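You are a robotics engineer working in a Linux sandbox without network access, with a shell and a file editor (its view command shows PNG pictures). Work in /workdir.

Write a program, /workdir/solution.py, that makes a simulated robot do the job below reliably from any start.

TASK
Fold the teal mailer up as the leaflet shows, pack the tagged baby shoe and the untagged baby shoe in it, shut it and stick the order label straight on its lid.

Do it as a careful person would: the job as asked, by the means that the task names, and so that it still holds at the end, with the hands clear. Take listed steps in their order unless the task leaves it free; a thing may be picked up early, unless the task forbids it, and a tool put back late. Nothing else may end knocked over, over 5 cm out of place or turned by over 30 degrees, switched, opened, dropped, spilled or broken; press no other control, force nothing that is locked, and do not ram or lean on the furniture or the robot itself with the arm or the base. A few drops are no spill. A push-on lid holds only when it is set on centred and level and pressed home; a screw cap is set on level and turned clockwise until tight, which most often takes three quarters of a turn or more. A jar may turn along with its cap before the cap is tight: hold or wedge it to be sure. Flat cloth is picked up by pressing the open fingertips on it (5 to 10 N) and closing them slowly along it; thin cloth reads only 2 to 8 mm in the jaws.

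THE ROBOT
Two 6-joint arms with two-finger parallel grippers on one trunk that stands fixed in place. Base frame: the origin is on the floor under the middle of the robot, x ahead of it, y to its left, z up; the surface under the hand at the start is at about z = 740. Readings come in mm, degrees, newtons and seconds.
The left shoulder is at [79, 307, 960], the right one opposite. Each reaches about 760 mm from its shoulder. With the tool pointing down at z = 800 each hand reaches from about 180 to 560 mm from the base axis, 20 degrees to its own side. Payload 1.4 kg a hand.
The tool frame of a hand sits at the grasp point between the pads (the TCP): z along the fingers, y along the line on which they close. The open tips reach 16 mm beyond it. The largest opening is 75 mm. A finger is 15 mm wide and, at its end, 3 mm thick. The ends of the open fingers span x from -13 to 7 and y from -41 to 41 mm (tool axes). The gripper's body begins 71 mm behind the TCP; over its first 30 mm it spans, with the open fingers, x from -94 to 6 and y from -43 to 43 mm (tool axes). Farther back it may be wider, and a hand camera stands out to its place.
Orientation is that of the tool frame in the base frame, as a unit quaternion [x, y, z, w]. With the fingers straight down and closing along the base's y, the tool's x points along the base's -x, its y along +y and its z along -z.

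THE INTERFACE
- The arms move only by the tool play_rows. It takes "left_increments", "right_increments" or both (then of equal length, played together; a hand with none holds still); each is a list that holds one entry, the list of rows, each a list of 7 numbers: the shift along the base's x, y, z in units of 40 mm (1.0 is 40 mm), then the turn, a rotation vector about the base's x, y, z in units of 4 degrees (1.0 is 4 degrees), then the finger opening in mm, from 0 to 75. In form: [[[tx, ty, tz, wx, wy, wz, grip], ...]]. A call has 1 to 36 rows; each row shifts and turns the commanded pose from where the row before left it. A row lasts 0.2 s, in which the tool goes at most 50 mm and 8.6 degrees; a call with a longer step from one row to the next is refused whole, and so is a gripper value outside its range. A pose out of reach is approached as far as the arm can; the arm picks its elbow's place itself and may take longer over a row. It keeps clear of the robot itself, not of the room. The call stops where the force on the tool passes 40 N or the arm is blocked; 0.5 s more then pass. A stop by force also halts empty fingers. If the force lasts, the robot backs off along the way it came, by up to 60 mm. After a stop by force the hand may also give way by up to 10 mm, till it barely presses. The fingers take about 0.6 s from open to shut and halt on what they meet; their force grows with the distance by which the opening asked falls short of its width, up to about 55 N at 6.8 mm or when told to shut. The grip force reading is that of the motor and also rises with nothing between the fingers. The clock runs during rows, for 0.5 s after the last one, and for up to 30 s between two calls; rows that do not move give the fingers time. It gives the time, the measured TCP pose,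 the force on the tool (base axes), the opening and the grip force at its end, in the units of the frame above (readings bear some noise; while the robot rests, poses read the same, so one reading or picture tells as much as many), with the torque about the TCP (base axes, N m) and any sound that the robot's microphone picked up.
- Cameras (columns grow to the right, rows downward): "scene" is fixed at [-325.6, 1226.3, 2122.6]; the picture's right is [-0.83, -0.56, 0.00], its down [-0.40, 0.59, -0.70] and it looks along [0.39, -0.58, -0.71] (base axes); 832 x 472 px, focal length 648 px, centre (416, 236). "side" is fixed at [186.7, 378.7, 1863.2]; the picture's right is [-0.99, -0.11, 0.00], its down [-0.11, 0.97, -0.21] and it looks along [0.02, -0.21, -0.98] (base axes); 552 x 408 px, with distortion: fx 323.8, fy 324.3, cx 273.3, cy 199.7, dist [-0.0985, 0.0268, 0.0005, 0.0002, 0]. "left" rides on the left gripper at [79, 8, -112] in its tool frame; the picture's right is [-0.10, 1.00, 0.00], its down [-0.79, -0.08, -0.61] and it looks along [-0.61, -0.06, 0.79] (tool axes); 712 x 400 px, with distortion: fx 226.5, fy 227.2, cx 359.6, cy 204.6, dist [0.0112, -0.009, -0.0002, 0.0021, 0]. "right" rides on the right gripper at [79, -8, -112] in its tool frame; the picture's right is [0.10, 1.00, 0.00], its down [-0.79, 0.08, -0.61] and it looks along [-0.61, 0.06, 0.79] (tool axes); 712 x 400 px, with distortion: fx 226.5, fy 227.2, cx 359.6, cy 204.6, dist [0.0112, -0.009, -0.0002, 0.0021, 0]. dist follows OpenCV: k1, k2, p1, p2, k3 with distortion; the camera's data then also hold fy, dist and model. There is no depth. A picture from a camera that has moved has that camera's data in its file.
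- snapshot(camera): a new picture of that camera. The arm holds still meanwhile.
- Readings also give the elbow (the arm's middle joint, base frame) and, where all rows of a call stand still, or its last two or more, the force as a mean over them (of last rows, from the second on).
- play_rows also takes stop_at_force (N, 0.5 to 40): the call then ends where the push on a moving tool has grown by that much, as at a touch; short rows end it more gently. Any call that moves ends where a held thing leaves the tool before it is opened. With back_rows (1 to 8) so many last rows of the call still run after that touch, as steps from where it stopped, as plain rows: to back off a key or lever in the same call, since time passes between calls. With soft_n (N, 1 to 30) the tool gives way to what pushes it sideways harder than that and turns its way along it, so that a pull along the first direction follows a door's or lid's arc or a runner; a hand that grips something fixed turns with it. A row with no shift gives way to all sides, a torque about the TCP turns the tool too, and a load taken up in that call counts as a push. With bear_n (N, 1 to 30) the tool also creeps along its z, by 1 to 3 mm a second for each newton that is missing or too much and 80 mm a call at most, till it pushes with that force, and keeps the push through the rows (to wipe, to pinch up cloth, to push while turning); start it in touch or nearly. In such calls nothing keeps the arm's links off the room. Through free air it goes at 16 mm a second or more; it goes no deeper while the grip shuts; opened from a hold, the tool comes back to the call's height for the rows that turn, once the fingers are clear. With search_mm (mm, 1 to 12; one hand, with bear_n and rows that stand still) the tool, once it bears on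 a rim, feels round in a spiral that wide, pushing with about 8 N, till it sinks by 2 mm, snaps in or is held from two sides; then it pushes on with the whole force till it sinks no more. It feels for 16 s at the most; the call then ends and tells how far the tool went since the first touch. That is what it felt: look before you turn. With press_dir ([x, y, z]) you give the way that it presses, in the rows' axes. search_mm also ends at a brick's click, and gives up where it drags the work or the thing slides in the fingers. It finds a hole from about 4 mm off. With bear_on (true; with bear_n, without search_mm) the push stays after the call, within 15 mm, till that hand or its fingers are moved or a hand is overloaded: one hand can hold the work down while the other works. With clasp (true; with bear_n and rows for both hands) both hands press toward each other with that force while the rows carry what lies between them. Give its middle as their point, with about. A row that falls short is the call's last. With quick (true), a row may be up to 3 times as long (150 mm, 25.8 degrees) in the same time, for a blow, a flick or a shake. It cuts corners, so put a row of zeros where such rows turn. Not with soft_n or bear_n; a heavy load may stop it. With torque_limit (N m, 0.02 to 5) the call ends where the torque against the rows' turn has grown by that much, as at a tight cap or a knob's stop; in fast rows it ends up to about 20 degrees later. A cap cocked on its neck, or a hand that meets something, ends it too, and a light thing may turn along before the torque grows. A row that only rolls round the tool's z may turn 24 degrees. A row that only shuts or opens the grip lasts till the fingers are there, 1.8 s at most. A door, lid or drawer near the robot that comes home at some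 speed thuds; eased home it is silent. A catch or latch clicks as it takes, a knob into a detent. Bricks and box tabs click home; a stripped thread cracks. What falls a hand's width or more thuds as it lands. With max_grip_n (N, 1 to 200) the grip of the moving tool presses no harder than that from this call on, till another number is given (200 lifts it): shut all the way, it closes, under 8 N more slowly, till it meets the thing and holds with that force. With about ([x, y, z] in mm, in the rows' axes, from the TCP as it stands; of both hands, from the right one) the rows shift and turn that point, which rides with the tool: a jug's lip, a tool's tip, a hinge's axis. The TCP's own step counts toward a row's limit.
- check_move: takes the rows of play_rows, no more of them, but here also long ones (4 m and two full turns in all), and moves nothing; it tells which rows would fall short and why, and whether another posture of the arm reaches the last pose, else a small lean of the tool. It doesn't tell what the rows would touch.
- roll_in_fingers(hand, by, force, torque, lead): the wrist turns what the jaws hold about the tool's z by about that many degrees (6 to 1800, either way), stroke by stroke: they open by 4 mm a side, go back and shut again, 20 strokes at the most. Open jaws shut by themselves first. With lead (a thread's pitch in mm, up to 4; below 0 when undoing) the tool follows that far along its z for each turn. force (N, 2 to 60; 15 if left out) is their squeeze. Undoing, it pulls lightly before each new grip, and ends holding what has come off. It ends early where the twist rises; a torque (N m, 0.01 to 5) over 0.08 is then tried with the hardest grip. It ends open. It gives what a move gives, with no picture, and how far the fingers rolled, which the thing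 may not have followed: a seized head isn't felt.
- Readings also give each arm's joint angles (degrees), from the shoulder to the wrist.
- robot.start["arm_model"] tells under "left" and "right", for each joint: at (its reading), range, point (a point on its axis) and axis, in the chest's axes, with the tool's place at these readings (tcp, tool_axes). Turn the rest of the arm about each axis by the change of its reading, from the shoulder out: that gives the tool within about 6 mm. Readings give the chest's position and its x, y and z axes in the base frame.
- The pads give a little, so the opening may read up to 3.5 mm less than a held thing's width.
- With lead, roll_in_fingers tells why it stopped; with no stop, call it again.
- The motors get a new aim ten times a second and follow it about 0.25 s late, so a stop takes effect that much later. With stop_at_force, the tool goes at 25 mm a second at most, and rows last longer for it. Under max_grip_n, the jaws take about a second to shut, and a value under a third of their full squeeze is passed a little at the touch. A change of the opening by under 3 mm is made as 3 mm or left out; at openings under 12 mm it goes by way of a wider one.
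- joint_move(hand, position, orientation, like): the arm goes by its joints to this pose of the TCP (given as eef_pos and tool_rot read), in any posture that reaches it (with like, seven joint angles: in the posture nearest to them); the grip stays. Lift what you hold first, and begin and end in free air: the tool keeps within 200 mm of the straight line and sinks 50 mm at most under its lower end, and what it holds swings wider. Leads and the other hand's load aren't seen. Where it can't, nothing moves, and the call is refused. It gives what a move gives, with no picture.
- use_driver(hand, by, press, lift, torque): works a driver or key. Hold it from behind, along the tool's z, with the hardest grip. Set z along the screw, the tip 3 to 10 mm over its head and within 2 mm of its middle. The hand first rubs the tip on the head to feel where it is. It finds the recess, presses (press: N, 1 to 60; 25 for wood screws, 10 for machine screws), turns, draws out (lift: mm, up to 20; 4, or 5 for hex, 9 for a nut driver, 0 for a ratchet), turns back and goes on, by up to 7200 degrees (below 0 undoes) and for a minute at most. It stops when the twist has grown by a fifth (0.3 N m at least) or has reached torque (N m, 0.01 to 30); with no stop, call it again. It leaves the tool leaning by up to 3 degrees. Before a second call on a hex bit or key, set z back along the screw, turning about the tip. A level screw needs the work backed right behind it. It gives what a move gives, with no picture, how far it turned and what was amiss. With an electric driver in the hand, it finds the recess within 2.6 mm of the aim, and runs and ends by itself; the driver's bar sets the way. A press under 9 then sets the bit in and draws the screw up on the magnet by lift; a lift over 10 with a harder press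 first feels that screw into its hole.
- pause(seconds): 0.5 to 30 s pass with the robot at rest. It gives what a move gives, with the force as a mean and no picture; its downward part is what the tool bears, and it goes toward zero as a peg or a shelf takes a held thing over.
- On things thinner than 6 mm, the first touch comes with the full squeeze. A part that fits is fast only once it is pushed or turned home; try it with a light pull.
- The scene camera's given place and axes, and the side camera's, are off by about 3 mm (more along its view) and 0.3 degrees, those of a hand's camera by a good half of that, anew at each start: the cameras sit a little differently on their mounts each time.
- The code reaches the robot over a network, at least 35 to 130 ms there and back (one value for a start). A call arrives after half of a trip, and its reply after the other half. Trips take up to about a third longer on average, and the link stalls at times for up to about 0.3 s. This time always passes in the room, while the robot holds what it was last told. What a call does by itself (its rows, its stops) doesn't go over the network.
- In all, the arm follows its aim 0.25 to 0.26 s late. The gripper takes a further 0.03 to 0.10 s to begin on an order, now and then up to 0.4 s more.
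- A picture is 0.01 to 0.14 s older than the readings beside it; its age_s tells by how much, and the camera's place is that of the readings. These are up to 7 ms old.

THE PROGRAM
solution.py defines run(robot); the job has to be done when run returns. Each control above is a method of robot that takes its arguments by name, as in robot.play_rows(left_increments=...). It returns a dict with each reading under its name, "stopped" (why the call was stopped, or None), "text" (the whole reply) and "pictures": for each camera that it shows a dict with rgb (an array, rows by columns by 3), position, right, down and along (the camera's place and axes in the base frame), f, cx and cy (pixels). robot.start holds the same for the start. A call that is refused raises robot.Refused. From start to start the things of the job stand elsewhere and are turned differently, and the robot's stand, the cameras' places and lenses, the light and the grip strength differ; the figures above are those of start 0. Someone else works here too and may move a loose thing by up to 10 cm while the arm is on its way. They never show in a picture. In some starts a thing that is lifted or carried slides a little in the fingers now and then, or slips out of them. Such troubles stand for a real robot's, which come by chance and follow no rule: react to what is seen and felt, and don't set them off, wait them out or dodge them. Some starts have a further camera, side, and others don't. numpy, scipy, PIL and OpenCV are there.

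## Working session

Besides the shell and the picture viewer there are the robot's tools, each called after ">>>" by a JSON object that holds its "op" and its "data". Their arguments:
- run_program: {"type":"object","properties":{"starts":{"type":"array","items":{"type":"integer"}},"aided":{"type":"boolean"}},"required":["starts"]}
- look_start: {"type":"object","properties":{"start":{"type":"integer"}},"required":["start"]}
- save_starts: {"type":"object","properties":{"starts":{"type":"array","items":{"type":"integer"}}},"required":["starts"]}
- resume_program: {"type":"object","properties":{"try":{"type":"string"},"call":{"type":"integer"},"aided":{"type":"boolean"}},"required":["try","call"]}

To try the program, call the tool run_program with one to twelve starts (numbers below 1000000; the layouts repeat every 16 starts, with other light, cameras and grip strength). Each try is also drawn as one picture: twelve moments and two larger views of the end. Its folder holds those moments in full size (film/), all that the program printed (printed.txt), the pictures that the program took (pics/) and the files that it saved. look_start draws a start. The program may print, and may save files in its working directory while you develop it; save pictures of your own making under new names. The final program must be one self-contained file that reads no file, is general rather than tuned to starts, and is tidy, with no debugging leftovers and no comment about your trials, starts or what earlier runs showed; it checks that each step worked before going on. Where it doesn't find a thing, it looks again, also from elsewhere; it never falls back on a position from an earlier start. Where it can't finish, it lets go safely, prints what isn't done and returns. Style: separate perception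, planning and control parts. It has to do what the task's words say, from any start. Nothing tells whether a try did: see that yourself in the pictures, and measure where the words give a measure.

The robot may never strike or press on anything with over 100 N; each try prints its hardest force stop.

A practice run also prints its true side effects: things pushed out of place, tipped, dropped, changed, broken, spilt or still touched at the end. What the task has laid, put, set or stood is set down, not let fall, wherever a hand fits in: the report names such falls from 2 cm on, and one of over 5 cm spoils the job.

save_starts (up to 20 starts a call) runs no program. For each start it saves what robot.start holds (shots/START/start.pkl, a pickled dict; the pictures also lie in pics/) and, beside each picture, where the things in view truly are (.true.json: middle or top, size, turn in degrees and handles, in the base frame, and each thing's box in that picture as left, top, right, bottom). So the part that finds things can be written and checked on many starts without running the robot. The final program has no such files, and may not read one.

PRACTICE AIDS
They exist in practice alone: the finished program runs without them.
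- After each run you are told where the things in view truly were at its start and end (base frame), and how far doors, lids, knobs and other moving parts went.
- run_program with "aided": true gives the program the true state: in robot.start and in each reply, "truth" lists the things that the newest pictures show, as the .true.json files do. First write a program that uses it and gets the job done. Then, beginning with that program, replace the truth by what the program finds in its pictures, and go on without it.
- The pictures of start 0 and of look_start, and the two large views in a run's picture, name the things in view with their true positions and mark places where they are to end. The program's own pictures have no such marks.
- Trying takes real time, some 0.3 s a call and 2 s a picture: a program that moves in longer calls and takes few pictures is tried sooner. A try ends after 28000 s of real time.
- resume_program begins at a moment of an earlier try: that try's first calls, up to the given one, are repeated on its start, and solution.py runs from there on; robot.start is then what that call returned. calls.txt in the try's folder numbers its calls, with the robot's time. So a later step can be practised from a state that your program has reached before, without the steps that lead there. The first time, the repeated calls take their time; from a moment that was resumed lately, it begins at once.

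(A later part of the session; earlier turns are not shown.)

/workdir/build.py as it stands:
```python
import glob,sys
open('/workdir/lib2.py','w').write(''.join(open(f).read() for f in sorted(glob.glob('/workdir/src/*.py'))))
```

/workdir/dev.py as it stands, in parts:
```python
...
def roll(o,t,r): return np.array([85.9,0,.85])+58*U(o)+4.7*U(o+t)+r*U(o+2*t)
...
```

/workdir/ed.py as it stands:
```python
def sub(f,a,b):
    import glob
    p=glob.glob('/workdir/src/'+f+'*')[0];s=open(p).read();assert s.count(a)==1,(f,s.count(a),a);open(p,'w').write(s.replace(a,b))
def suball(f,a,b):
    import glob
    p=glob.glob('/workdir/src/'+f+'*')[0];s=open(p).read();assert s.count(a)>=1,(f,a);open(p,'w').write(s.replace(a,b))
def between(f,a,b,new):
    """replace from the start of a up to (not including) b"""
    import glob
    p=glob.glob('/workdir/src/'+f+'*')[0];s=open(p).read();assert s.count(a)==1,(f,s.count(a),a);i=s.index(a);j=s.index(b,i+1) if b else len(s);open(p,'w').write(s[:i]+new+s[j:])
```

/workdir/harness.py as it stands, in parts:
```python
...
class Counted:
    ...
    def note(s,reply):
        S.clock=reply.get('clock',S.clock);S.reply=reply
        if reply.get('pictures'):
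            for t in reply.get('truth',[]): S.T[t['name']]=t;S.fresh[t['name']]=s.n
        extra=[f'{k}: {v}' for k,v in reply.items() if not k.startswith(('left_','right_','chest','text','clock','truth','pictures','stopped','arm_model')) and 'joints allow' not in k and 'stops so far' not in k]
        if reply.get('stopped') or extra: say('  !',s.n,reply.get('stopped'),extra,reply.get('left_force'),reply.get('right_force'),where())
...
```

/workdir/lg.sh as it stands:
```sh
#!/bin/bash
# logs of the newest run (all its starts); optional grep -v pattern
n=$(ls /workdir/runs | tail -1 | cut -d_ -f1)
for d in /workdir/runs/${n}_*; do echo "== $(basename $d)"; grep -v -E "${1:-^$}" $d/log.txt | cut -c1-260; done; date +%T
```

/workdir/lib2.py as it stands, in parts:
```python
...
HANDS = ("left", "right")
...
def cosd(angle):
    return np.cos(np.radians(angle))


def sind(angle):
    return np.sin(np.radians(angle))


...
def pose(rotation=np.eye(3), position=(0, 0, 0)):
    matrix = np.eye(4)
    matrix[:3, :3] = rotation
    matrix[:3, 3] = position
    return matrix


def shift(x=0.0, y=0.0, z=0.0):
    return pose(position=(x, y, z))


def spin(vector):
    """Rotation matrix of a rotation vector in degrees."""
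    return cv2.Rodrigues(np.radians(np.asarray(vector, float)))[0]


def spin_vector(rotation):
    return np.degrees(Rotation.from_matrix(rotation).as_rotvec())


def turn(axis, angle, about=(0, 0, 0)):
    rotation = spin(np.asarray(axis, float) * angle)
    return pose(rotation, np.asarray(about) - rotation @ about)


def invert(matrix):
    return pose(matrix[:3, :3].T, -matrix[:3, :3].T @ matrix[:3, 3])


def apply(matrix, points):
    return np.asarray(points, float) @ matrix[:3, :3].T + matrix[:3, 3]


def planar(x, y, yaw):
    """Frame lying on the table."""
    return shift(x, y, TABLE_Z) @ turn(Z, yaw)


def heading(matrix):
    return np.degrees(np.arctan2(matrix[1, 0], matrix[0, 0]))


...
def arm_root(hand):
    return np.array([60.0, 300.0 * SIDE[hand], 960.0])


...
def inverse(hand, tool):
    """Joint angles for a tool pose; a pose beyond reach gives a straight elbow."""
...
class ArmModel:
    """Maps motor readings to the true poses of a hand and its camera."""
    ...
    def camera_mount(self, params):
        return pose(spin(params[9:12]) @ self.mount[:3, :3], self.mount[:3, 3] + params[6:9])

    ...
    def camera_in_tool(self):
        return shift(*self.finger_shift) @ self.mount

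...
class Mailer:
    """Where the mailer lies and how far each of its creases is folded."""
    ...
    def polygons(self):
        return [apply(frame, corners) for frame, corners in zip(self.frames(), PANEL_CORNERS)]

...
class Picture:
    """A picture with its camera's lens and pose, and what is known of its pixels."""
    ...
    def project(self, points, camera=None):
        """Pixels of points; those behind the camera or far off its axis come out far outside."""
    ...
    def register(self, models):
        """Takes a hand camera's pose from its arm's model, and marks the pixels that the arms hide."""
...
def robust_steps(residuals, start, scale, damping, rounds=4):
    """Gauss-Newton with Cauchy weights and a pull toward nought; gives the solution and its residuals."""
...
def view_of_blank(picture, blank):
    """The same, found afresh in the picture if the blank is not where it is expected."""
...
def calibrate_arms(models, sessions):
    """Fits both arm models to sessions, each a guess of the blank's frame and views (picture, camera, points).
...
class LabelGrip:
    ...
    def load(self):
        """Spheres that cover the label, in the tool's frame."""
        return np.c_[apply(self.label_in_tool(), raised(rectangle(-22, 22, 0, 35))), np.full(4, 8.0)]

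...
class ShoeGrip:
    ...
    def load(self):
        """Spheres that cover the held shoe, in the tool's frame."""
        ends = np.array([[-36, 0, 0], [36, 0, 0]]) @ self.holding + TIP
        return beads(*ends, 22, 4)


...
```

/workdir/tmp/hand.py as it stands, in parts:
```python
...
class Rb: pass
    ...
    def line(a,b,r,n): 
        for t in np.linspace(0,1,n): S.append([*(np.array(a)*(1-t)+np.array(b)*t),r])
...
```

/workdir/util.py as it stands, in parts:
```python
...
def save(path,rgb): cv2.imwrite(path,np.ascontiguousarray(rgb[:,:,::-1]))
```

```bash
cd /workdir && ./lg.sh
```

```text
== 073_start10
STEP 0 call 0 t=0 cpu=0 find the mailer
STEP 1 call 0 t=0 cpu=0 calibrate the arms
  ! 2 None ['taken: '] None None calibrate:2130/snapshot:1917
  ! 5 None ['taken: '] None None calibrate:2137/snapshot:1917
  ! 8 None ['taken: '] None None calibrate:2137/snapshot:1917
  ! 11 None ['taken: '] None None calibrate:2137/snapshot:1917
  ! 14 None ['taken: '] None None calibrate:2137/snapshot:1917
  ! 17 None ['taken: '] None None calibrate:2137/snapshot:1917
  ! 21 None ['taken: '] None None calibrate:2137/snapshot:1917
  ! 24 None ['taken: '] None None calibrate:2137/snapshot:1917
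  ! 27 None ['taken: '] None None calibrate:2137/snapshot:1917
  ! 30 None ['taken: '] None None calibrate:2137/snapshot:1917
  ! 33 None ['taken: '] None None calibrate:2137/snapshot:1917
  ! 34 None ['taken: '] None None calibrate:2138/snapshot:1917
  calib views 12 misfit 28.03 (281,124,-89) true (299,138,-88) [array([ 0.2,  0. , -0. , -0.1,  0.2, -0.1,  0. , -0. ,  0. ]), array([-0.2, -0. ,  0.1,  0.3, -0.1, -0.2,  0. ,  0. , -0. ])]
>> Trouble trying to calibrate the arms: the views of the blank do not agree.
  ! 38 None ['taken: '] None None calibrate:2130/snapshot:1917
  ! 41 None ['taken: '] None None calibrate:2137/snapshot:1917
  ! 44 None ['taken: '] None None calibrate:2137/snapshot:1917
  ! 47 None ['taken: '] None None calibrate:2137/snapshot:1917
  ! 50 None ['taken: '] None None calibrate:2137/snapshot:1917
  ! 53 None ['taken: '] None None calibrate:2137/snapshot:1917
  ! 57 None ['taken: '] None None calibrate:2137/snapshot:1917
  ! 60 None ['taken: '] None None calibrate:2137/snapshot:1917
  ! 63 None ['taken: '] None None calibrate:2137/snapshot:1917
  ! 66 None ['taken: '] None None calibrate:2137/snapshot:1917
  ! 69 None ['taken: '] None None calibrate:2137/snapshot:1917
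  ! 70 None ['taken: '] None None calibrate:2138/snapshot:1917
  calib views 12 misfit 18.56 (281,124,-89) true (299,138,-88) [array([ 0.4, -0. , -0. , -0.1,  0. , -0.1,  0. , -0. ,  0. ]), array([-0.3, -0. ,  0.1,  0.3, -0.3,  0. , -0. , -0. , -0. ])]
>> Trouble trying to calibrate the arms: the views of the blank do not agree.
GAVE UP
END call 73 t=123 cpu=5
== 073_start4
STEP 0 call 0 t=0 cpu=0 find the mailer
STEP 1 call 0 t=0 cpu=0 calibrate the arms
  ! 2 None ['taken: '] None None calibrate:2130/snapshot:1917
  ! 5 None ['taken: '] None None calibrate:2137/snapshot:1917
  ! 8 None ['taken: '] None None calibrate:2137/snapshot:1917
  ! 11 None ['taken: '] None None calibrate:2137/snapshot:1917
  ! 14 None ['taken: '] None None calibrate:2137/snapshot:1917
  ! 17 None ['taken: '] None None calibrate:2137/snapshot:1917
  ! 21 None ['taken: '] None None calibrate:2137/snapshot:1917
  ! 24 None ['taken: '] None None calibrate:2137/snapshot:1917
  ! 27 None ['taken: '] None None calibrate:2137/snapshot:1917
  ! 30 None ['taken: '] None None calibrate:2137/snapshot:1917
  ! 33 None ['taken: '] None None calibrate:2137/snapshot:1917
  ! 34 None ['taken: '] None None calibrate:2138/snapshot:1917
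  calib views 12 misfit 8.75 (335,-51,9) true (338,-56,8) [array([-1.6, -0.3,  0.2,  1.6,  0.7,  0.8, -0.1,  0.2, -0.3]), array([-0.5,  0. ,  0.2,  0.9, -0.4,  1. , -0. ,  0.1, -0. ])]
>> Trouble trying to calibrate the arms: the views of the blank do not agree.
  ! 38 None ['taken: '] None None calibrate:2130/snapshot:1917
  ! 41 None ['taken: '] None None calibrate:2137/snapshot:1917
  ! 44 None ['taken: '] None None calibrate:2137/snapshot:1917
  ! 47 None ['taken: '] None None calibrate:2137/snapshot:1917
  ! 50 None ['taken: '] None None calibrate:2137/snapshot:1917
  ! 53 None ['taken: '] None None calibrate:2137/snapshot:1917
  ! 57 None ['taken: '] None None calibrate:2137/snapshot:1917
  ! 60 None ['taken: '] None None calibrate:2137/snapshot:1917
  ! 63 None ['taken: '] None None calibrate:2137/snapshot:1917
  ! 66 None ['taken: '] None None calibrate:2137/snapshot:1917
  ! 69 None ['taken: '] None None calibrate:2137/snapshot:1917
  ! 70 None ['taken: '] None None calibrate:2138/snapshot:1917
  calib views 12 misfit 12.10 (337,-49,7) true (338,-56,8) [array([-1. , -0. ,  0.1,  0.3,  0.4,  0.1, -0.1,  0. , -0.1]), array([-0.6,  0. ,  0.1,  0.3, -0.2,  0.4, -0. , -0. , -0. ])]
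>> Trouble trying to calibrate the arms: the views of the blank do not agree.
GAVE UP
END call 73 t=122 cpu=5
19:09:19
```

```bash
cd /workdir && sed -i "s/'stopped','arm_model'))/'stopped','arm_model','taken'))/" harness.py && ls runs/073_start4/pics | head -5 && cat > off.py <<'EOF'
"""offline access to the pictures of a harness run"""
import sys,glob,pickle,json,copy
sys.path.insert(0,'/workdir')
from lib2 import *
from util import save
np.set_printoptions(suppress=True,precision=1,linewidth=200)
def folder(run): return glob.glob(f'/workdir/runs/{run}*')[0]
def metas(run):
    d=folder(run);M=pickle.load(open(d+'/pics.pkl','rb'));files=sorted(f for f in glob.glob(d+'/pics/*.png'))
    files.sort(key=lambda f:int(f.split('/')[-1].split('_')[0]));files=files[len(files)-len(M):]
    for m,f in zip(M,files):
        assert f.endswith(m['camera']+'.png'),(f,m['n']);m['file']=f
    return M
def pic(m,models=None):
    p=Picture(m['camera'],dict(m['data'],rgb=cv2.imread(m['file'])[:,:,::-1].copy()),m['arms']);p.register(models or m['models']);p.gain=m['gain'];return p
def fmt(F): return 'None' if F is None else f'({F[0,3]:.0f},{F[1,3]:.0f},{heading(F):.0f})'
def true(m,name='teal mailer'):
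    return next((shift(*t['centre'][:2],740)@turn(Z,t['yaw']) for t in m['truth'] or [] if t['name']==name),None)
def draw(p,mailer=None,polys=(),hid=False):
    im=p.rgb.copy()
    if hid: im[p.hidden]=im[p.hidden]//2+np.array([90,0,0],np.uint8)
    for poly in ([] if mailer is None else mailer.polygons())+list(polys):
        pts=np.vstack([np.linspace(a,b,8) for a,b in zip(poly,np.roll(poly,-1,0))]);ok=(pts-p.pose[:3,3])@p.pose[:3,2]>15
        px=p.project(pts)
        for a,b,o in zip(px,np.roll(px,-1,0),ok&np.roll(ok,-1)):
            if o and np.abs([a,b]).max()<3000: cv2.line(im,tuple((a*8).astype(int)),tuple((b*8).astype(int)),(255,255,0),1,cv2.LINE_AA,3)
    return im
def sheet(ims,cols=2,path='/workdir/tmp/o.png',flip=False,scale=1):
    h,w=max(i.shape[0] for i in ims),max(i.shape[1] for i in ims)
    ims=[np.pad(i[::-1,::-1] if flip else i,((0,h-i.shape[0]),(0,w-i.shape[1]),(0,0))) for i in ims];ims+=[ims[0]*0]*(-len(ims)%cols)
    im=np.vstack([np.hstack(ims[i:i+cols]) for i in range(0,len(ims),cols)])
    save(path,cv2.resize(im,None,fx=scale,fy=scale,interpolation=cv2.INTER_AREA) if scale!=1 else im)
EOF
python3 - <<'EOF'
from ed import *
between('c_perc','    x = least_squares(residuals, np.concatenate([guesses]','    for hand, params in zip(HANDS, x[first:]','''    x = np.concatenate([guesses] + [models[hand].params for hand in HANDS], axis=None)
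    for scale in (100.0, 8.0, 3.0):
        x = robust_steps(residuals, x, scale, np.zeros(len(x)), rounds=2)[0]
''')
EOF
python3 build.py; cat > tmp/t2.py <<'EOF'
import sys;sys.path.insert(0,'/workdir')
from off import *
import time
for run in sys.argv[1:]:
    M=metas(run)
    for part in (M[:12],M[12:24]):
        P=[pic(m) for m in part];models=copy.deepcopy(part[0]['models']);F=part[0]['mailer'][0]
        views=[(p,*v) for p in P if (v:=view_of_blank(p,F))]
        t=time.time();f,mis=calibrate_arms(models,[(F,views)])
        print(run,len(views),[len(v[2]) for v in views],f'{mis:.2f}',fmt(f),fmt(true(part[0])),f'{time.time()-t:.1f}s')
        for h in HANDS: print('  ',models[h].params[:12],models[h].params[12:].round(2).tolist())
    sheet([draw(pic(m,models),Mailer(f),hid=True) for m in part],3,scale=.7)
EOF
python3 tmp/t2.py 073_start4 073_start10
```

```text
000_left.json
000_left.png
000_right.json
000_right.png
000_scene.json
073_start4 12 [236, 210, 230, 185, 233, 273, 236, 271, 279, 248, 223, 283] 0.86 (321,-53,9) (338,-56,8) 0.4s
   [-1.  -0.9  0.   3.5  0.3  2.  -0.6 -0.9 -1.6 -0.  -0.1  0. ] [0.08, 0.33, 0.43, 0.32]
   [ 1.1 -0.4 -0.1  1.5  0.   1.6  2.2 -2.2 -1.4 -0.2 -0.1  0. ] [0.07, 0.22, 0.32, 0.18]
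073_start4 12 [238, 271, 249, 252, 251, 268, 206, 270, 195, 232, 220, 277] 1.24 (322,-53,9) (338,-56,8) 0.4s
   [-0.7 -0.7 -3.1  4.5  0.6  1.8 -1.   0.5  1.   0.2 -0.2 -0. ] [0.09, 0.7, 0.09, 0.68]
   [ 0.9 -0.7  0.5  1.7  0.   1.7  2.  -2.7 -1.  -0.2 -0.   0. ] [0.06, 0.1, 0.3, 0.16]
073_start10 12 [301, 175, 252, 341, 195, 243, 262, 206, 288, 202, 336, 289] 1.33 (298,128,-91) (299,138,-88) 0.3s
   [ 3.3 -0.3  0.  -2.6  2.1  1.4  0.5 -0.6 -2.  -0.1 -0.4  0. ] [0.01, 0.01, 0.21, 0.14]
   [-4.1  0.3  0.3  4.1 -1.9 -2.2  1.6  3.6 -1.6  0.1 -0.1 -0. ] [0.07, 0.07, 0.28, 0.29]
073_start10 12 [305, 215, 246, 215, 326, 239, 302, 360, 234, 238, 238, 290] 1.26 (299,126,-92) (299,138,-88) 0.3s
   [ 3.7 -0.1 -0.2 -2.5  2.2  1.4 -1.2  0.4 -1.3 -0.1 -0.3 -0. ] [0.01, 0.01, 0.17, 0.11]
   [-4.2 -0.3 -1.9  4.9 -1.8 -2.   4.6  0.1  2.4 -0.  -0.5 -0. ] [0.11, 0.42, 0.34, 0.26]
```

View /workdir/tmp/o.png

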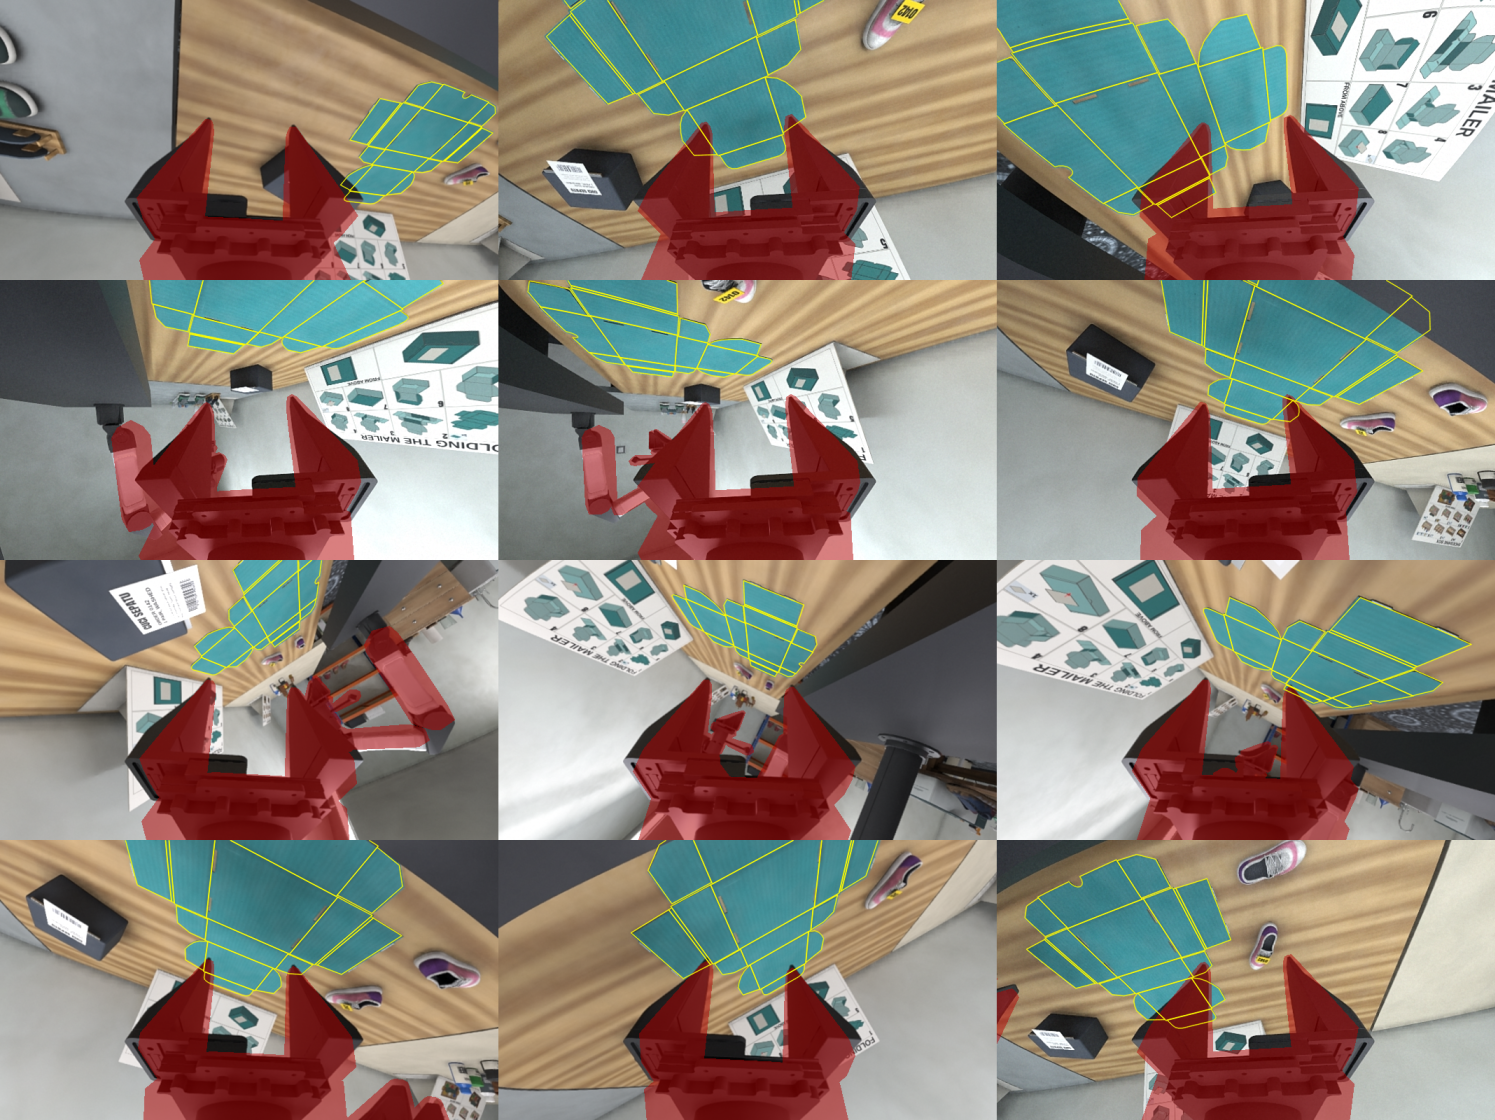

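```bash
cd /workdir && cat > tmp/t3.py <<'EOF'
import sys;sys.path.insert(0,'/workdir')
from off import *
POSES=pickle.load(open('/workdir/tmp/poses.pkl','rb'))
np.set_printoptions(suppress=True,precision=2,linewidth=200)
for run in sys.argv[1:]:
    M=metas(run)[:24];c,y=POSES[int(run.split('start')[1])%16];B=planar(c[0],c[1],y)
    P=[pic(m) for m in M];models=copy.deepcopy(M[0]['models']);F=M[0]['mailer'][0]
    views=[(p,*v) for p in P if (v:=view_of_blank(p,F))]
    f,mis=calibrate_arms(models,[(F,views)])
    print(run,fmt(f),fmt(B),mis)
    for h in HANDS:
        print(h,models[h].params)
        for p,cam,pts in views:
            if p.camera!=h: continue
            q,tq,lag=p.arms[h][0]
            tool=f@cam@invert(models[h].camera_in_tool());e=apply(tool,TIP)-apply(models[h].tool(p.arms[h][0]),TIP)
            qt=inverse(h,B@cam@invert(models[h].camera_mount(models[h].params)))
            print('  q',q.round().astype(int),'tq',tq[1:5],'dq',qt-q,'lag',np.sign(lag).astype(int),'tip err',e.round(1))
EOF
python3 tmp/t3.py 073_start4 073_start10
```

```text
073_start4 (322,-54,9) (338,-57,8) 1.825551968539671
left [-0.99 -0.54 -0.18  4.28  0.29  1.92 -0.38 -0.48  1.56 -0.01 -0.19 -0.    0.05  0.2   0.27  0.91]
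  q [49 32 67 74 97 73] tq [ 9.45  5.15  0.22 -0.08] dq [-1.64  3.53 -4.76  6.    0.88  0.12] lag [-1 -1  1 -1 -1 -1] tip err [-3.2 -2.6 -1. ]
  q [ 18  -4 132  40  43  49] tq [4.26 4.87 0.34 0.47] dq [-1.61  4.68 -3.78  5.78  0.68 -1.  ] lag [ 1  1 -1 -1  1  1] tip err [-1.5  0.1 -1.5]
  q [ 59 -20 143  43 111 -39] tq [ 2.28  5.08  0.4  -0.23] dq [-4.49  2.35 -0.58  1.59  0.27 -2.83] lag [ 1 -1 -1  1 -1  1] tip err [-2.2 -1.   0.4]
  q [  1  20  91  76  42 -97] tq [ 7.58  4.73 -0.17  0.48] dq [-0.25  3.98 -5.05  5.64  0.88  1.27] lag [ 1 -1  1 -1  1  1] tip err [-2.   0.5 -0.6]
  q [ -17  -48  154   55   59 -108] tq [-0.56  5.46  0.52  0.32] dq [ 2.36  4.97 -0.33 -1.56  1.11  4.47] lag [ 1 -1 -1  1 -1  1] tip err [-2.9  0.2  0.4]
  q [-14   3 108  69  90 -24] tq [ 5.33  4.93  0.02 -0.  ] dq [ 0.73  3.77 -3.83  4.32  0.13  2.71] lag [-1 -1  1 -1 -1 -1] tip err [-1.7 -0.3  0.6]
  q [ 31   1 113  43 103 -66] tq [ 5.63  5.53  0.66 -0.13] dq [-1.77  3.23 -2.73  4.02  0.13  0.16] lag [-1  1 -1  1 -1  1] tip err [-2.2 -1.6  1.5]
  q [  5 -55 164  34  47 -75] tq [-0.82  5.87  0.94  0.35] dq [-1.74  7.94 -0.38 -1.59 -0.16 -0.38] lag [-1  1 -1  1  1 -1] tip err [-3.3 -0.4 -0.3]
  q [-23   7 108  77  42 -83] tq [ 5.59  4.53 -0.32  0.47] dq [ 1.04  3.33 -3.42  3.32  0.22  3.05] lag [ 1 -1  1 -1  1  1] tip err [-2.4  1.  -0.7]
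  q [31 43 55 72 66 58] tq [10.81  5.2   0.27  0.27] dq [-1.29  5.58 -9.14  8.98  0.95  0.34] lag [-1 -1  1 -1 -1 -1] tip err [-2.5  0.6 -1. ]
  q [ 43  -7 137   7  64  78] tq [4.56 5.62 1.16 0.2 ] dq [-3.13  3.43 -2.21  5.06 -0.97 -1.19] lag [-1  1 -1  1  1 -1] tip err [-1.2 -1.1 -1.6]
  q [-15   2 108  69  90 -25] tq [5.26 4.92 0.01 0.  ] dq [ 0.98  3.69 -3.73  4.28  0.04  2.87] lag [-1 -1  1  1 -1  1] tip err [-1.1 -1.5  0.5]
right [ 0.98 -0.62 -0.25  1.59  0.07  1.62  1.79 -2.8  -1.33 -0.22 -0.04  0.03  0.07  0.25  0.29  0.13]
  q [-15   3 108  69  90 -25] tq [ 5.28  4.91  0.01 -0.  ] dq [ 0.82  2.   -1.44  1.73 -0.08  2.39] lag [ 1  1 -1  1 -1  1] tip err [-0.1 -1.1  0.2]
  q [  8  29  86  71  89 -47] tq [ 8.59  4.67 -0.18  0.01] dq [-0.32  1.85 -1.88  2.   -0.03  1.77] lag [-1 -1  1 -1  1  1] tip err [-1.7 -0.8 -0.9]
  q [-36 -21 136  77  37 -97] tq [ 1.6   4.56 -0.3   0.51] dq [ 2.17  0.93 -0.25 -1.38 -0.32  4.94] lag [ 1 -1 -1  1  1  1] tip err [-0.8 -2.4  0.6]
  q [ 43 -42 155  31  89 -51] tq [0.44 5.9  1.01 0.01] dq [-2.81  2.39  0.16  0.13 -1.32 -0.63] lag [-1  1 -1  1 -1 -1] tip err [-1.1 -1.1  0.9]
  q [ 21  -4 132  37  44  53] tq [4.39 4.92 0.41 0.45] dq [-0.26  2.7  -2.29  2.57  0.34  0.99] lag [ 1 -1  1  1  1 -1] tip err [1.1 1.3 1. ]
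  q [ 67  18 101  50 113  90] tq [ 7.57  5.08  0.31 -0.25] dq [-1.65  1.48 -0.76  1.48 -0.05  0.02] lag [-1 -1  1 -1 -1 -1] tip err [-0.4  0.5 -1.3]
  q [-15   2 109  68  90 -25] tq [5.2  4.91 0.01 0.  ] dq [ 0.87  2.05 -1.55  1.68  0.05  2.51] lag [ 1  1 -1 -1  1  1] tip err [ 0.2 -0.9  0.7]
  q [ 19  29  93  44  43 -31] tq [9.02 5.03 0.35 0.46] dq [-0.36  1.42 -1.83  2.92  0.5   1.64] lag [-1 -1  1  1  1  1] tip err [-2.4 -0.7  2. ]
  q [-35 -22 136  76  37 -96] tq [ 1.59  4.59 -0.28  0.51] dq [ 2.26  1.1  -0.34 -1.44 -0.28  4.96] lag [ 1  1 -1 -1  1  1] tip err [-0.6 -2.1  0.8]
  q [ 54 -29 161  -7  84 -37] tq [1.8  5.74 1.4  0.04] dq [-2.45  3.08 -0.42  0.39 -1.72  0.01] lag [ 1  1 -1  1  1 -1] tip err [ 0.4  0.9 -0.2]
  q [ 11 -22 132  54  68  39] tq [2.33 5.37 0.45 0.24] dq [ 0.03  2.65 -1.32  1.23  0.21  1.4 ] lag [ 1 -1  1 -1  1 -1] tip err [ 0.3 -0.2  2. ]
  q [ 68  16  91  63 113  91] tq [ 7.51  5.24  0.3  -0.25] dq [-1.62  1.39 -0.74  1.52 -0.17  0.1 ] lag [ 1 -1  1  1 -1  1] tip err [ 0.6  0.5 -0.6]
073_start10 (298,128,-91) (299,138,-88) 1.9775162740198593
left [ 3.4  -0.29 -0.3  -2.6   2.23  1.4  -0.02  0.47 -2.29 -0.08 -0.38 -0.01  0.03  0.06  0.17  0.08]
  q [-30  15 106  64  93  -5] tq [ 6.69  4.55 -0.16 -0.04] dq [ 0.01 -1.89  2.47 -3.29  1.87  1.14] lag [ 1 -1 -1  1 -1 -1] tip err [ 0.2  0.1 -1.2]
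  q [-10 -25 151  32  39 -55] tq [1.69 5.16 0.57 0.46] dq [ 1.27 -4.38  2.   -1.82  2.97  3.23] lag [ 1 -1 -1 -1  1  1] tip err [-2.   0.1  0.5]
  q [ -38   39   78   77   37 -100] tq [ 9.59  4.49 -0.34  0.51] dq [ 0.11 -2.6   4.11 -4.14  2.28  0.98] lag [ 1 -1  1  1  1  1] tip err [-0.3 -1.2  0.4]
  q [ 32  35  62  73  95 -24] tq [ 9.88  5.21  0.3  -0.06] dq [ 1.64 -1.29  2.25 -3.23  2.81  2.71] lag [ 1  1  1 -1 -1  1] tip err [-0.7 -0.7 -0.1]
  q [ 43  -9 130  40 107  65] tq [ 4.02  5.28  0.56 -0.18] dq [ 2.58 -0.83  0.75 -1.83  3.43  3.83] lag [-1  1 -1  1 -1 -1] tip err [-1.  -0.4 -0.7]
  q [-14   3 108  69  90 -24] tq [5.37 4.92 0.01 0.  ] dq [ 0.91 -2.44  2.25 -2.71  2.44  2.1 ] lag [ 1 -1  1 -1  1  1] tip err [-0.6 -0.8  0.5]
  q [16 39 70 76 88  1] tq [ 9.88  4.76 -0.16  0.02] dq [ 1.35 -1.9   3.17 -4.07  2.67  2.65] lag [ 1 -1  1 -1  1 -1] tip err [-0.4 -0.9 -0.6]
  q [ 30   6 120  30 102 -68] tq [ 6.11  5.23  0.67 -0.13] dq [ 2.27 -1.36  1.57 -2.49  3.65  3.43] lag [-1  1 -1  1 -1  1] tip err [-1.9 -1.2  0.5]
  q [ -2 -37 157  28  43 -43] tq [0.61 5.57 0.82 0.4 ] dq [ 2.59 -5.32  1.8  -1.45  3.93  4.28] lag [ 1 -1 -1 -1  1 -1] tip err [-2.5 -1.   0.6]
  q [-37  30  92  71  37 -98] tq [ 8.44  4.37 -0.32  0.51] dq [ 0.1  -2.47  3.51 -3.67  2.27  0.86] lag [ 1 -1  1  1  1  1] tip err [-0.6 -1.7  0.6]
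  q [ 52  -8 129  42 109  74] tq [ 4.13  5.2   0.48 -0.21] dq [ 2.7  -0.14  0.25 -1.66  3.43  4.1 ] lag [-1  1 -1  1 -1 -1] tip err [-1.  -0.7 -1.2]
  q [-14   3 108  69  90 -25] tq [5.4  4.92 0.01 0.  ] dq [ 0.95 -2.4   2.22 -2.69  2.47  2.15] lag [ 1 -1  1 -1  1  1] tip err [-0.5 -0.8  0.5]
right [-4.15  0.27 -0.66  4.73 -2.07 -2.17  1.82  2.57  1.58  0.2  -0.25 -0.03  0.06  0.2   0.22  0.56]
  q [-15   2 109  68  90 -24] tq [ 5.16  4.92  0.02 -0.  ] dq [-0.05  4.21 -4.03  4.72 -2.14 -1.07] lag [1 1 1 1 1 1] tip err [-5.1  2.   1.2]
  q [ 3 24 97 63 42 26] tq [ 7.99  4.62 -0.1   0.48] dq [-1.5   4.14 -5.43  6.21 -1.53 -2.52] lag [-1 -1  1 -1  1 -1] tip err [-5.   0.6  0.7]
  q [ 63  20 104   1  90  48] tq [ 8.82  6.06  1.42 -0.  ] dq [-3.41  2.57 -0.98  4.48 -3.15 -4.77] lag [-1  1  1  1 -1 -1] tip err [-4.   1.4 -3.4]
  q [ 55  61  34  70 110 -42] tq [12.46  5.35  0.46 -0.22] dq [ -2.25  11.52 -20.48  14.37  -1.1   -3.78] lag [ 1 -1  1 -1 -1  1] tip err [-4.3  2.2  2. ]
  q [ 49  -1 111  63  98 -47] tq [ 4.98  5.14  0.22 -0.09] dq [-3.18  3.7  -2.75  4.43 -1.04 -4.38] lag [ 1  1 -1  1  1  1] tip err [-4.3  4.1  0.5]
  q [ 25 -37 163   6  60 -57] tq [0.95 5.8  1.23 0.22] dq [-3.92  7.85 -2.32  1.49 -3.42 -5.24] lag [ 1  1 -1  1  1  1] tip err [-2.5  1.4 -1. ]
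  q [-15   2 109  69  90 -25] tq [ 5.18  4.92  0.01 -0.  ] dq [ 0.04  4.05 -4.15  4.68 -2.32 -1.11] lag [ 1 -1  1 -1 -1 -1] tip err [-4.6  2.4  1.9]
  q [  4  28  81  74  42 -53] tq [ 8.72  4.84 -0.09  0.49] dq [-1.39  5.43 -7.62  7.53 -1.34 -2.76] lag [-1 -1  1 -1  1  1] tip err [-3.6  1.   1.3]
  q [ 18 -52 153  34  55 -63] tq [-0.31  6.08  1.14  0.26] dq [-3.69  7.02 -1.19  1.33 -3.11 -5.15] lag [ 1  1 -1  1  1  1] tip err [-3.6  1.3 -0.1]
  q [ 28   5 134  -9  63 -54] tq [6.09 5.32 1.28 0.19] dq [-2.89  4.08 -4.28  6.79 -2.65 -4.12] lag [-1 -1  1  1  1 -1] tip err [-2.1  0.4  1.5]
  q [ 73  57  36  78 114  55] tq [11.97  5.12  0.26 -0.26] dq [-2.95  2.55 -1.92  4.4  -0.87 -4.4 ] lag [-1 -1  1 -1 -1 -1] tip err [-2.8  0.7 -2.9]
  q [ 60   4 127  14  98  82] tq [ 5.93  5.4   0.99 -0.08] dq [-3.51  2.79 -1.01  3.56 -2.22 -5.15] lag [ 1  1 -1  1  1 -1] tip err [-4.2  2.  -3.3]
```

```bash
cd /workdir && cat > tmp/t4.py <<'EOF'
import sys;sys.path.insert(0,'/workdir')
from off import *
import os
POSES=pickle.load(open('/workdir/tmp/poses.pkl','rb'))
np.set_printoptions(suppress=True,precision=2,linewidth=220)
def data(run):
    f=f'/workdir/tmp/views_{run}.pkl'
    if not os.path.exists(f):
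        M=metas(run)[:24];c,y=POSES[int(run.split('start')[1])%16];B=planar(c[0],c[1],y)
        P=[pic(m) for m in M];F=M[0]['mailer'][0]
        pickle.dump((B,M[0]['models'],[(p.camera,p.arms[p.camera][0],v[0]) for p in P if (v:=view_of_blank(p,F))]),open(f,'wb'))
    return pickle.load(open(f,'rb'))
G={'dq':6,'cam':3,'camr':3,'sag':4,'root':3,'tilt':2,'len':5,'play':6,'gain':6,'ecc':12,'skew':8}
def fk(hand,post,p):
    q,tq,lag=post;side=SIDE[hand]
    e=p['ecc'];q=q+p['dq']+np.r_[0,p['sag'],0]*tq+(ArmModel.PLAY+p['play'])*np.tanh(lag/.2)+p['gain']*(q-[0,0,100,50,90,0])/100+e[:6]*sind(q)+e[6:]*cosd(q)
    L=p['len'];k=p['skew']
    T=shift(*(arm_root(hand)+p['root']))@pose(spin([*p['tilt'],0]))@turn(Z,-side*q[0])@shift(20+L[0])@pose(spin([k[0],0,0]))@turn(Y,q[1])@shift(z=UPPER_ARM+L[1])@pose(spin([k[1],0,k[2]]))@turn(Y,q[2]-90)@shift(*(FOREARM+[L[2],0,L[3]]))@pose(spin([k[3],0,k[4]]))@turn(Y,q[3]-90)@shift(z=-WRIST-L[4])@pose(spin([0,0,k[5]]))@turn(X,side*(q[4]-90))@pose(spin([0,k[6],0]))@turn(Z,side*q[5])@pose(DOWN)@shift(*-WRIST_IN_TOOL)
    return T
def fit(run,use,show=False):
    B,models,V=data(run);out=[]
    for h in HANDS:
        mount=models[h].mount;W=[(post,B@cam) for c,post,cam in V if c==h]
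        def unpack(x):
            p={k:np.zeros(n) for k,n in G.items()};i=0
            for k in use: p[k]=x[i:i+G[k]];i+=G[k]
            return p
        def res(x):
            p=unpack(x);r=[];m=pose(spin(p['camr'])@mount[:3,:3],mount[:3,3]+p['cam'])
            for post,cam in W:
                a=fk(h,post,p)@m@invert(mount);b=cam@invert(mount)
                r.append(np.r_[apply(b,TIP)-apply(a,TIP),spin_vector(b[:3,:3]@a[:3,:3].T)*4])
            return np.array(r)
        n=sum(G[k] for k in use);x=least_squares(lambda x:np.r_[res(x).ravel(),x*.03],np.zeros(n)).x;r=res(x)
        out.append(f'{h[0]} pos {np.sqrt((r[:,:3]**2).sum()/(r[:,:3].size-n/2)):.2f} rot {np.sqrt((r[:,3:]**2).sum()/(r[:,3:].size-n/2))/4:.2f}')
        if show: print('   ',h,{k:v.round(2).tolist() for k,v in unpack(x).items() if k in use})
    return ' '.join(out)
if __name__=='__main__':
  base=['dq','cam','camr','sag']
  for extra in ([],['root'],['root','tilt'],['root','tilt','len'],['root','tilt','play'],['root','tilt','gain'],['gain'],['ecc'],['root','tilt','skew']):
    print(extra,*[fit(r,base+extra) for r in sys.argv[1:]],sep=' | ')
  for r in sys.argv[1:]: fit(r,base+['root','tilt'],True)
EOF
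python3 tmp/t4.py 073_start4 073_start10
```

```text
[] | l pos 5.58 rot 0.59 r pos 2.95 rot 0.31 | l pos 2.71 rot 0.36 r pos 5.32 rot 0.61
['root'] | l pos 0.79 rot 0.26 r pos 0.66 rot 0.13 | l pos 0.61 rot 0.20 r pos 1.49 rot 0.38
['root', 'tilt'] | l pos 0.58 rot 0.14 r pos 0.59 rot 0.12 | l pos 0.53 rot 0.13 r pos 0.53 rot 0.14
['root', 'tilt', 'len'] | l pos 0.58 rot 0.15 r pos 0.59 rot 0.12 | l pos 0.50 rot 0.13 r pos 0.51 rot 0.15
['root', 'tilt', 'play'] | l pos 0.57 rot 0.13 r pos 0.54 rot 0.12 | l pos 0.48 rot 0.12 r pos 0.54 rot 0.15
['root', 'tilt', 'gain'] | l pos 0.56 rot 0.13 r pos 0.50 rot 0.10 | l pos 0.47 rot 0.14 r pos 0.49 rot 0.14
['gain'] | l pos 3.86 rot 0.82 r pos 2.00 rot 0.38 | l pos 1.81 rot 0.43 r pos 3.91 rot 0.83
['ecc'] | l pos 3.85 rot 0.83 r pos 1.94 rot 0.36 | l pos 1.97 rot 0.42 r pos 3.19 rot 0.74
['root', 'tilt', 'skew'] | l pos 0.61 rot 0.13 r pos 0.64 rot 0.11 | l pos 0.55 rot 0.12 r pos 0.55 rot 0.12
    left {'dq': [0.07, -0.02, 0.17, 4.84, 0.33, 1.81], 'cam': [-0.35, -0.82, -1.34], 'camr': [0.04, -0.11, -0.09], 'sag': [0.05, -0.02, 0.45, 0.44], 'root': [19.85, 0.76, -7.09], 'tilt': [0.16, -0.88]}
    right {'dq': [0.0, 0.02, 0.02, 2.44, -0.07, 1.33], 'cam': [2.49, 0.26, 1.17], 'camr': [-0.08, -0.08, 0.43], 'sag': [0.05, -0.03, 0.53, 0.55], 'root': [10.47, -1.35, -1.72], 'tilt': [-0.0, -0.33]}
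    left {'dq': [0.22, 0.32, -1.25, -3.11, 2.35, 1.21], 'cam': [-0.93, -0.47, -2.5], 'camr': [-0.16, -0.14, -0.35], 'sag': [0.04, 0.31, 0.13, 0.1], 'root': [-10.49, -4.63, 0.68], 'tilt': [-0.07, -0.74]}
    right {'dq': [-0.93, 0.73, -0.67, 5.25, -1.96, -1.33], 'cam': [1.7, -0.43, -1.2], 'camr': [-0.02, -0.23, -0.65], 'sag': [0.05, 0.1, 0.17, 0.38], 'root': [20.22, 0.22, -7.31], 'tilt': [-0.28, -1.4]}
```

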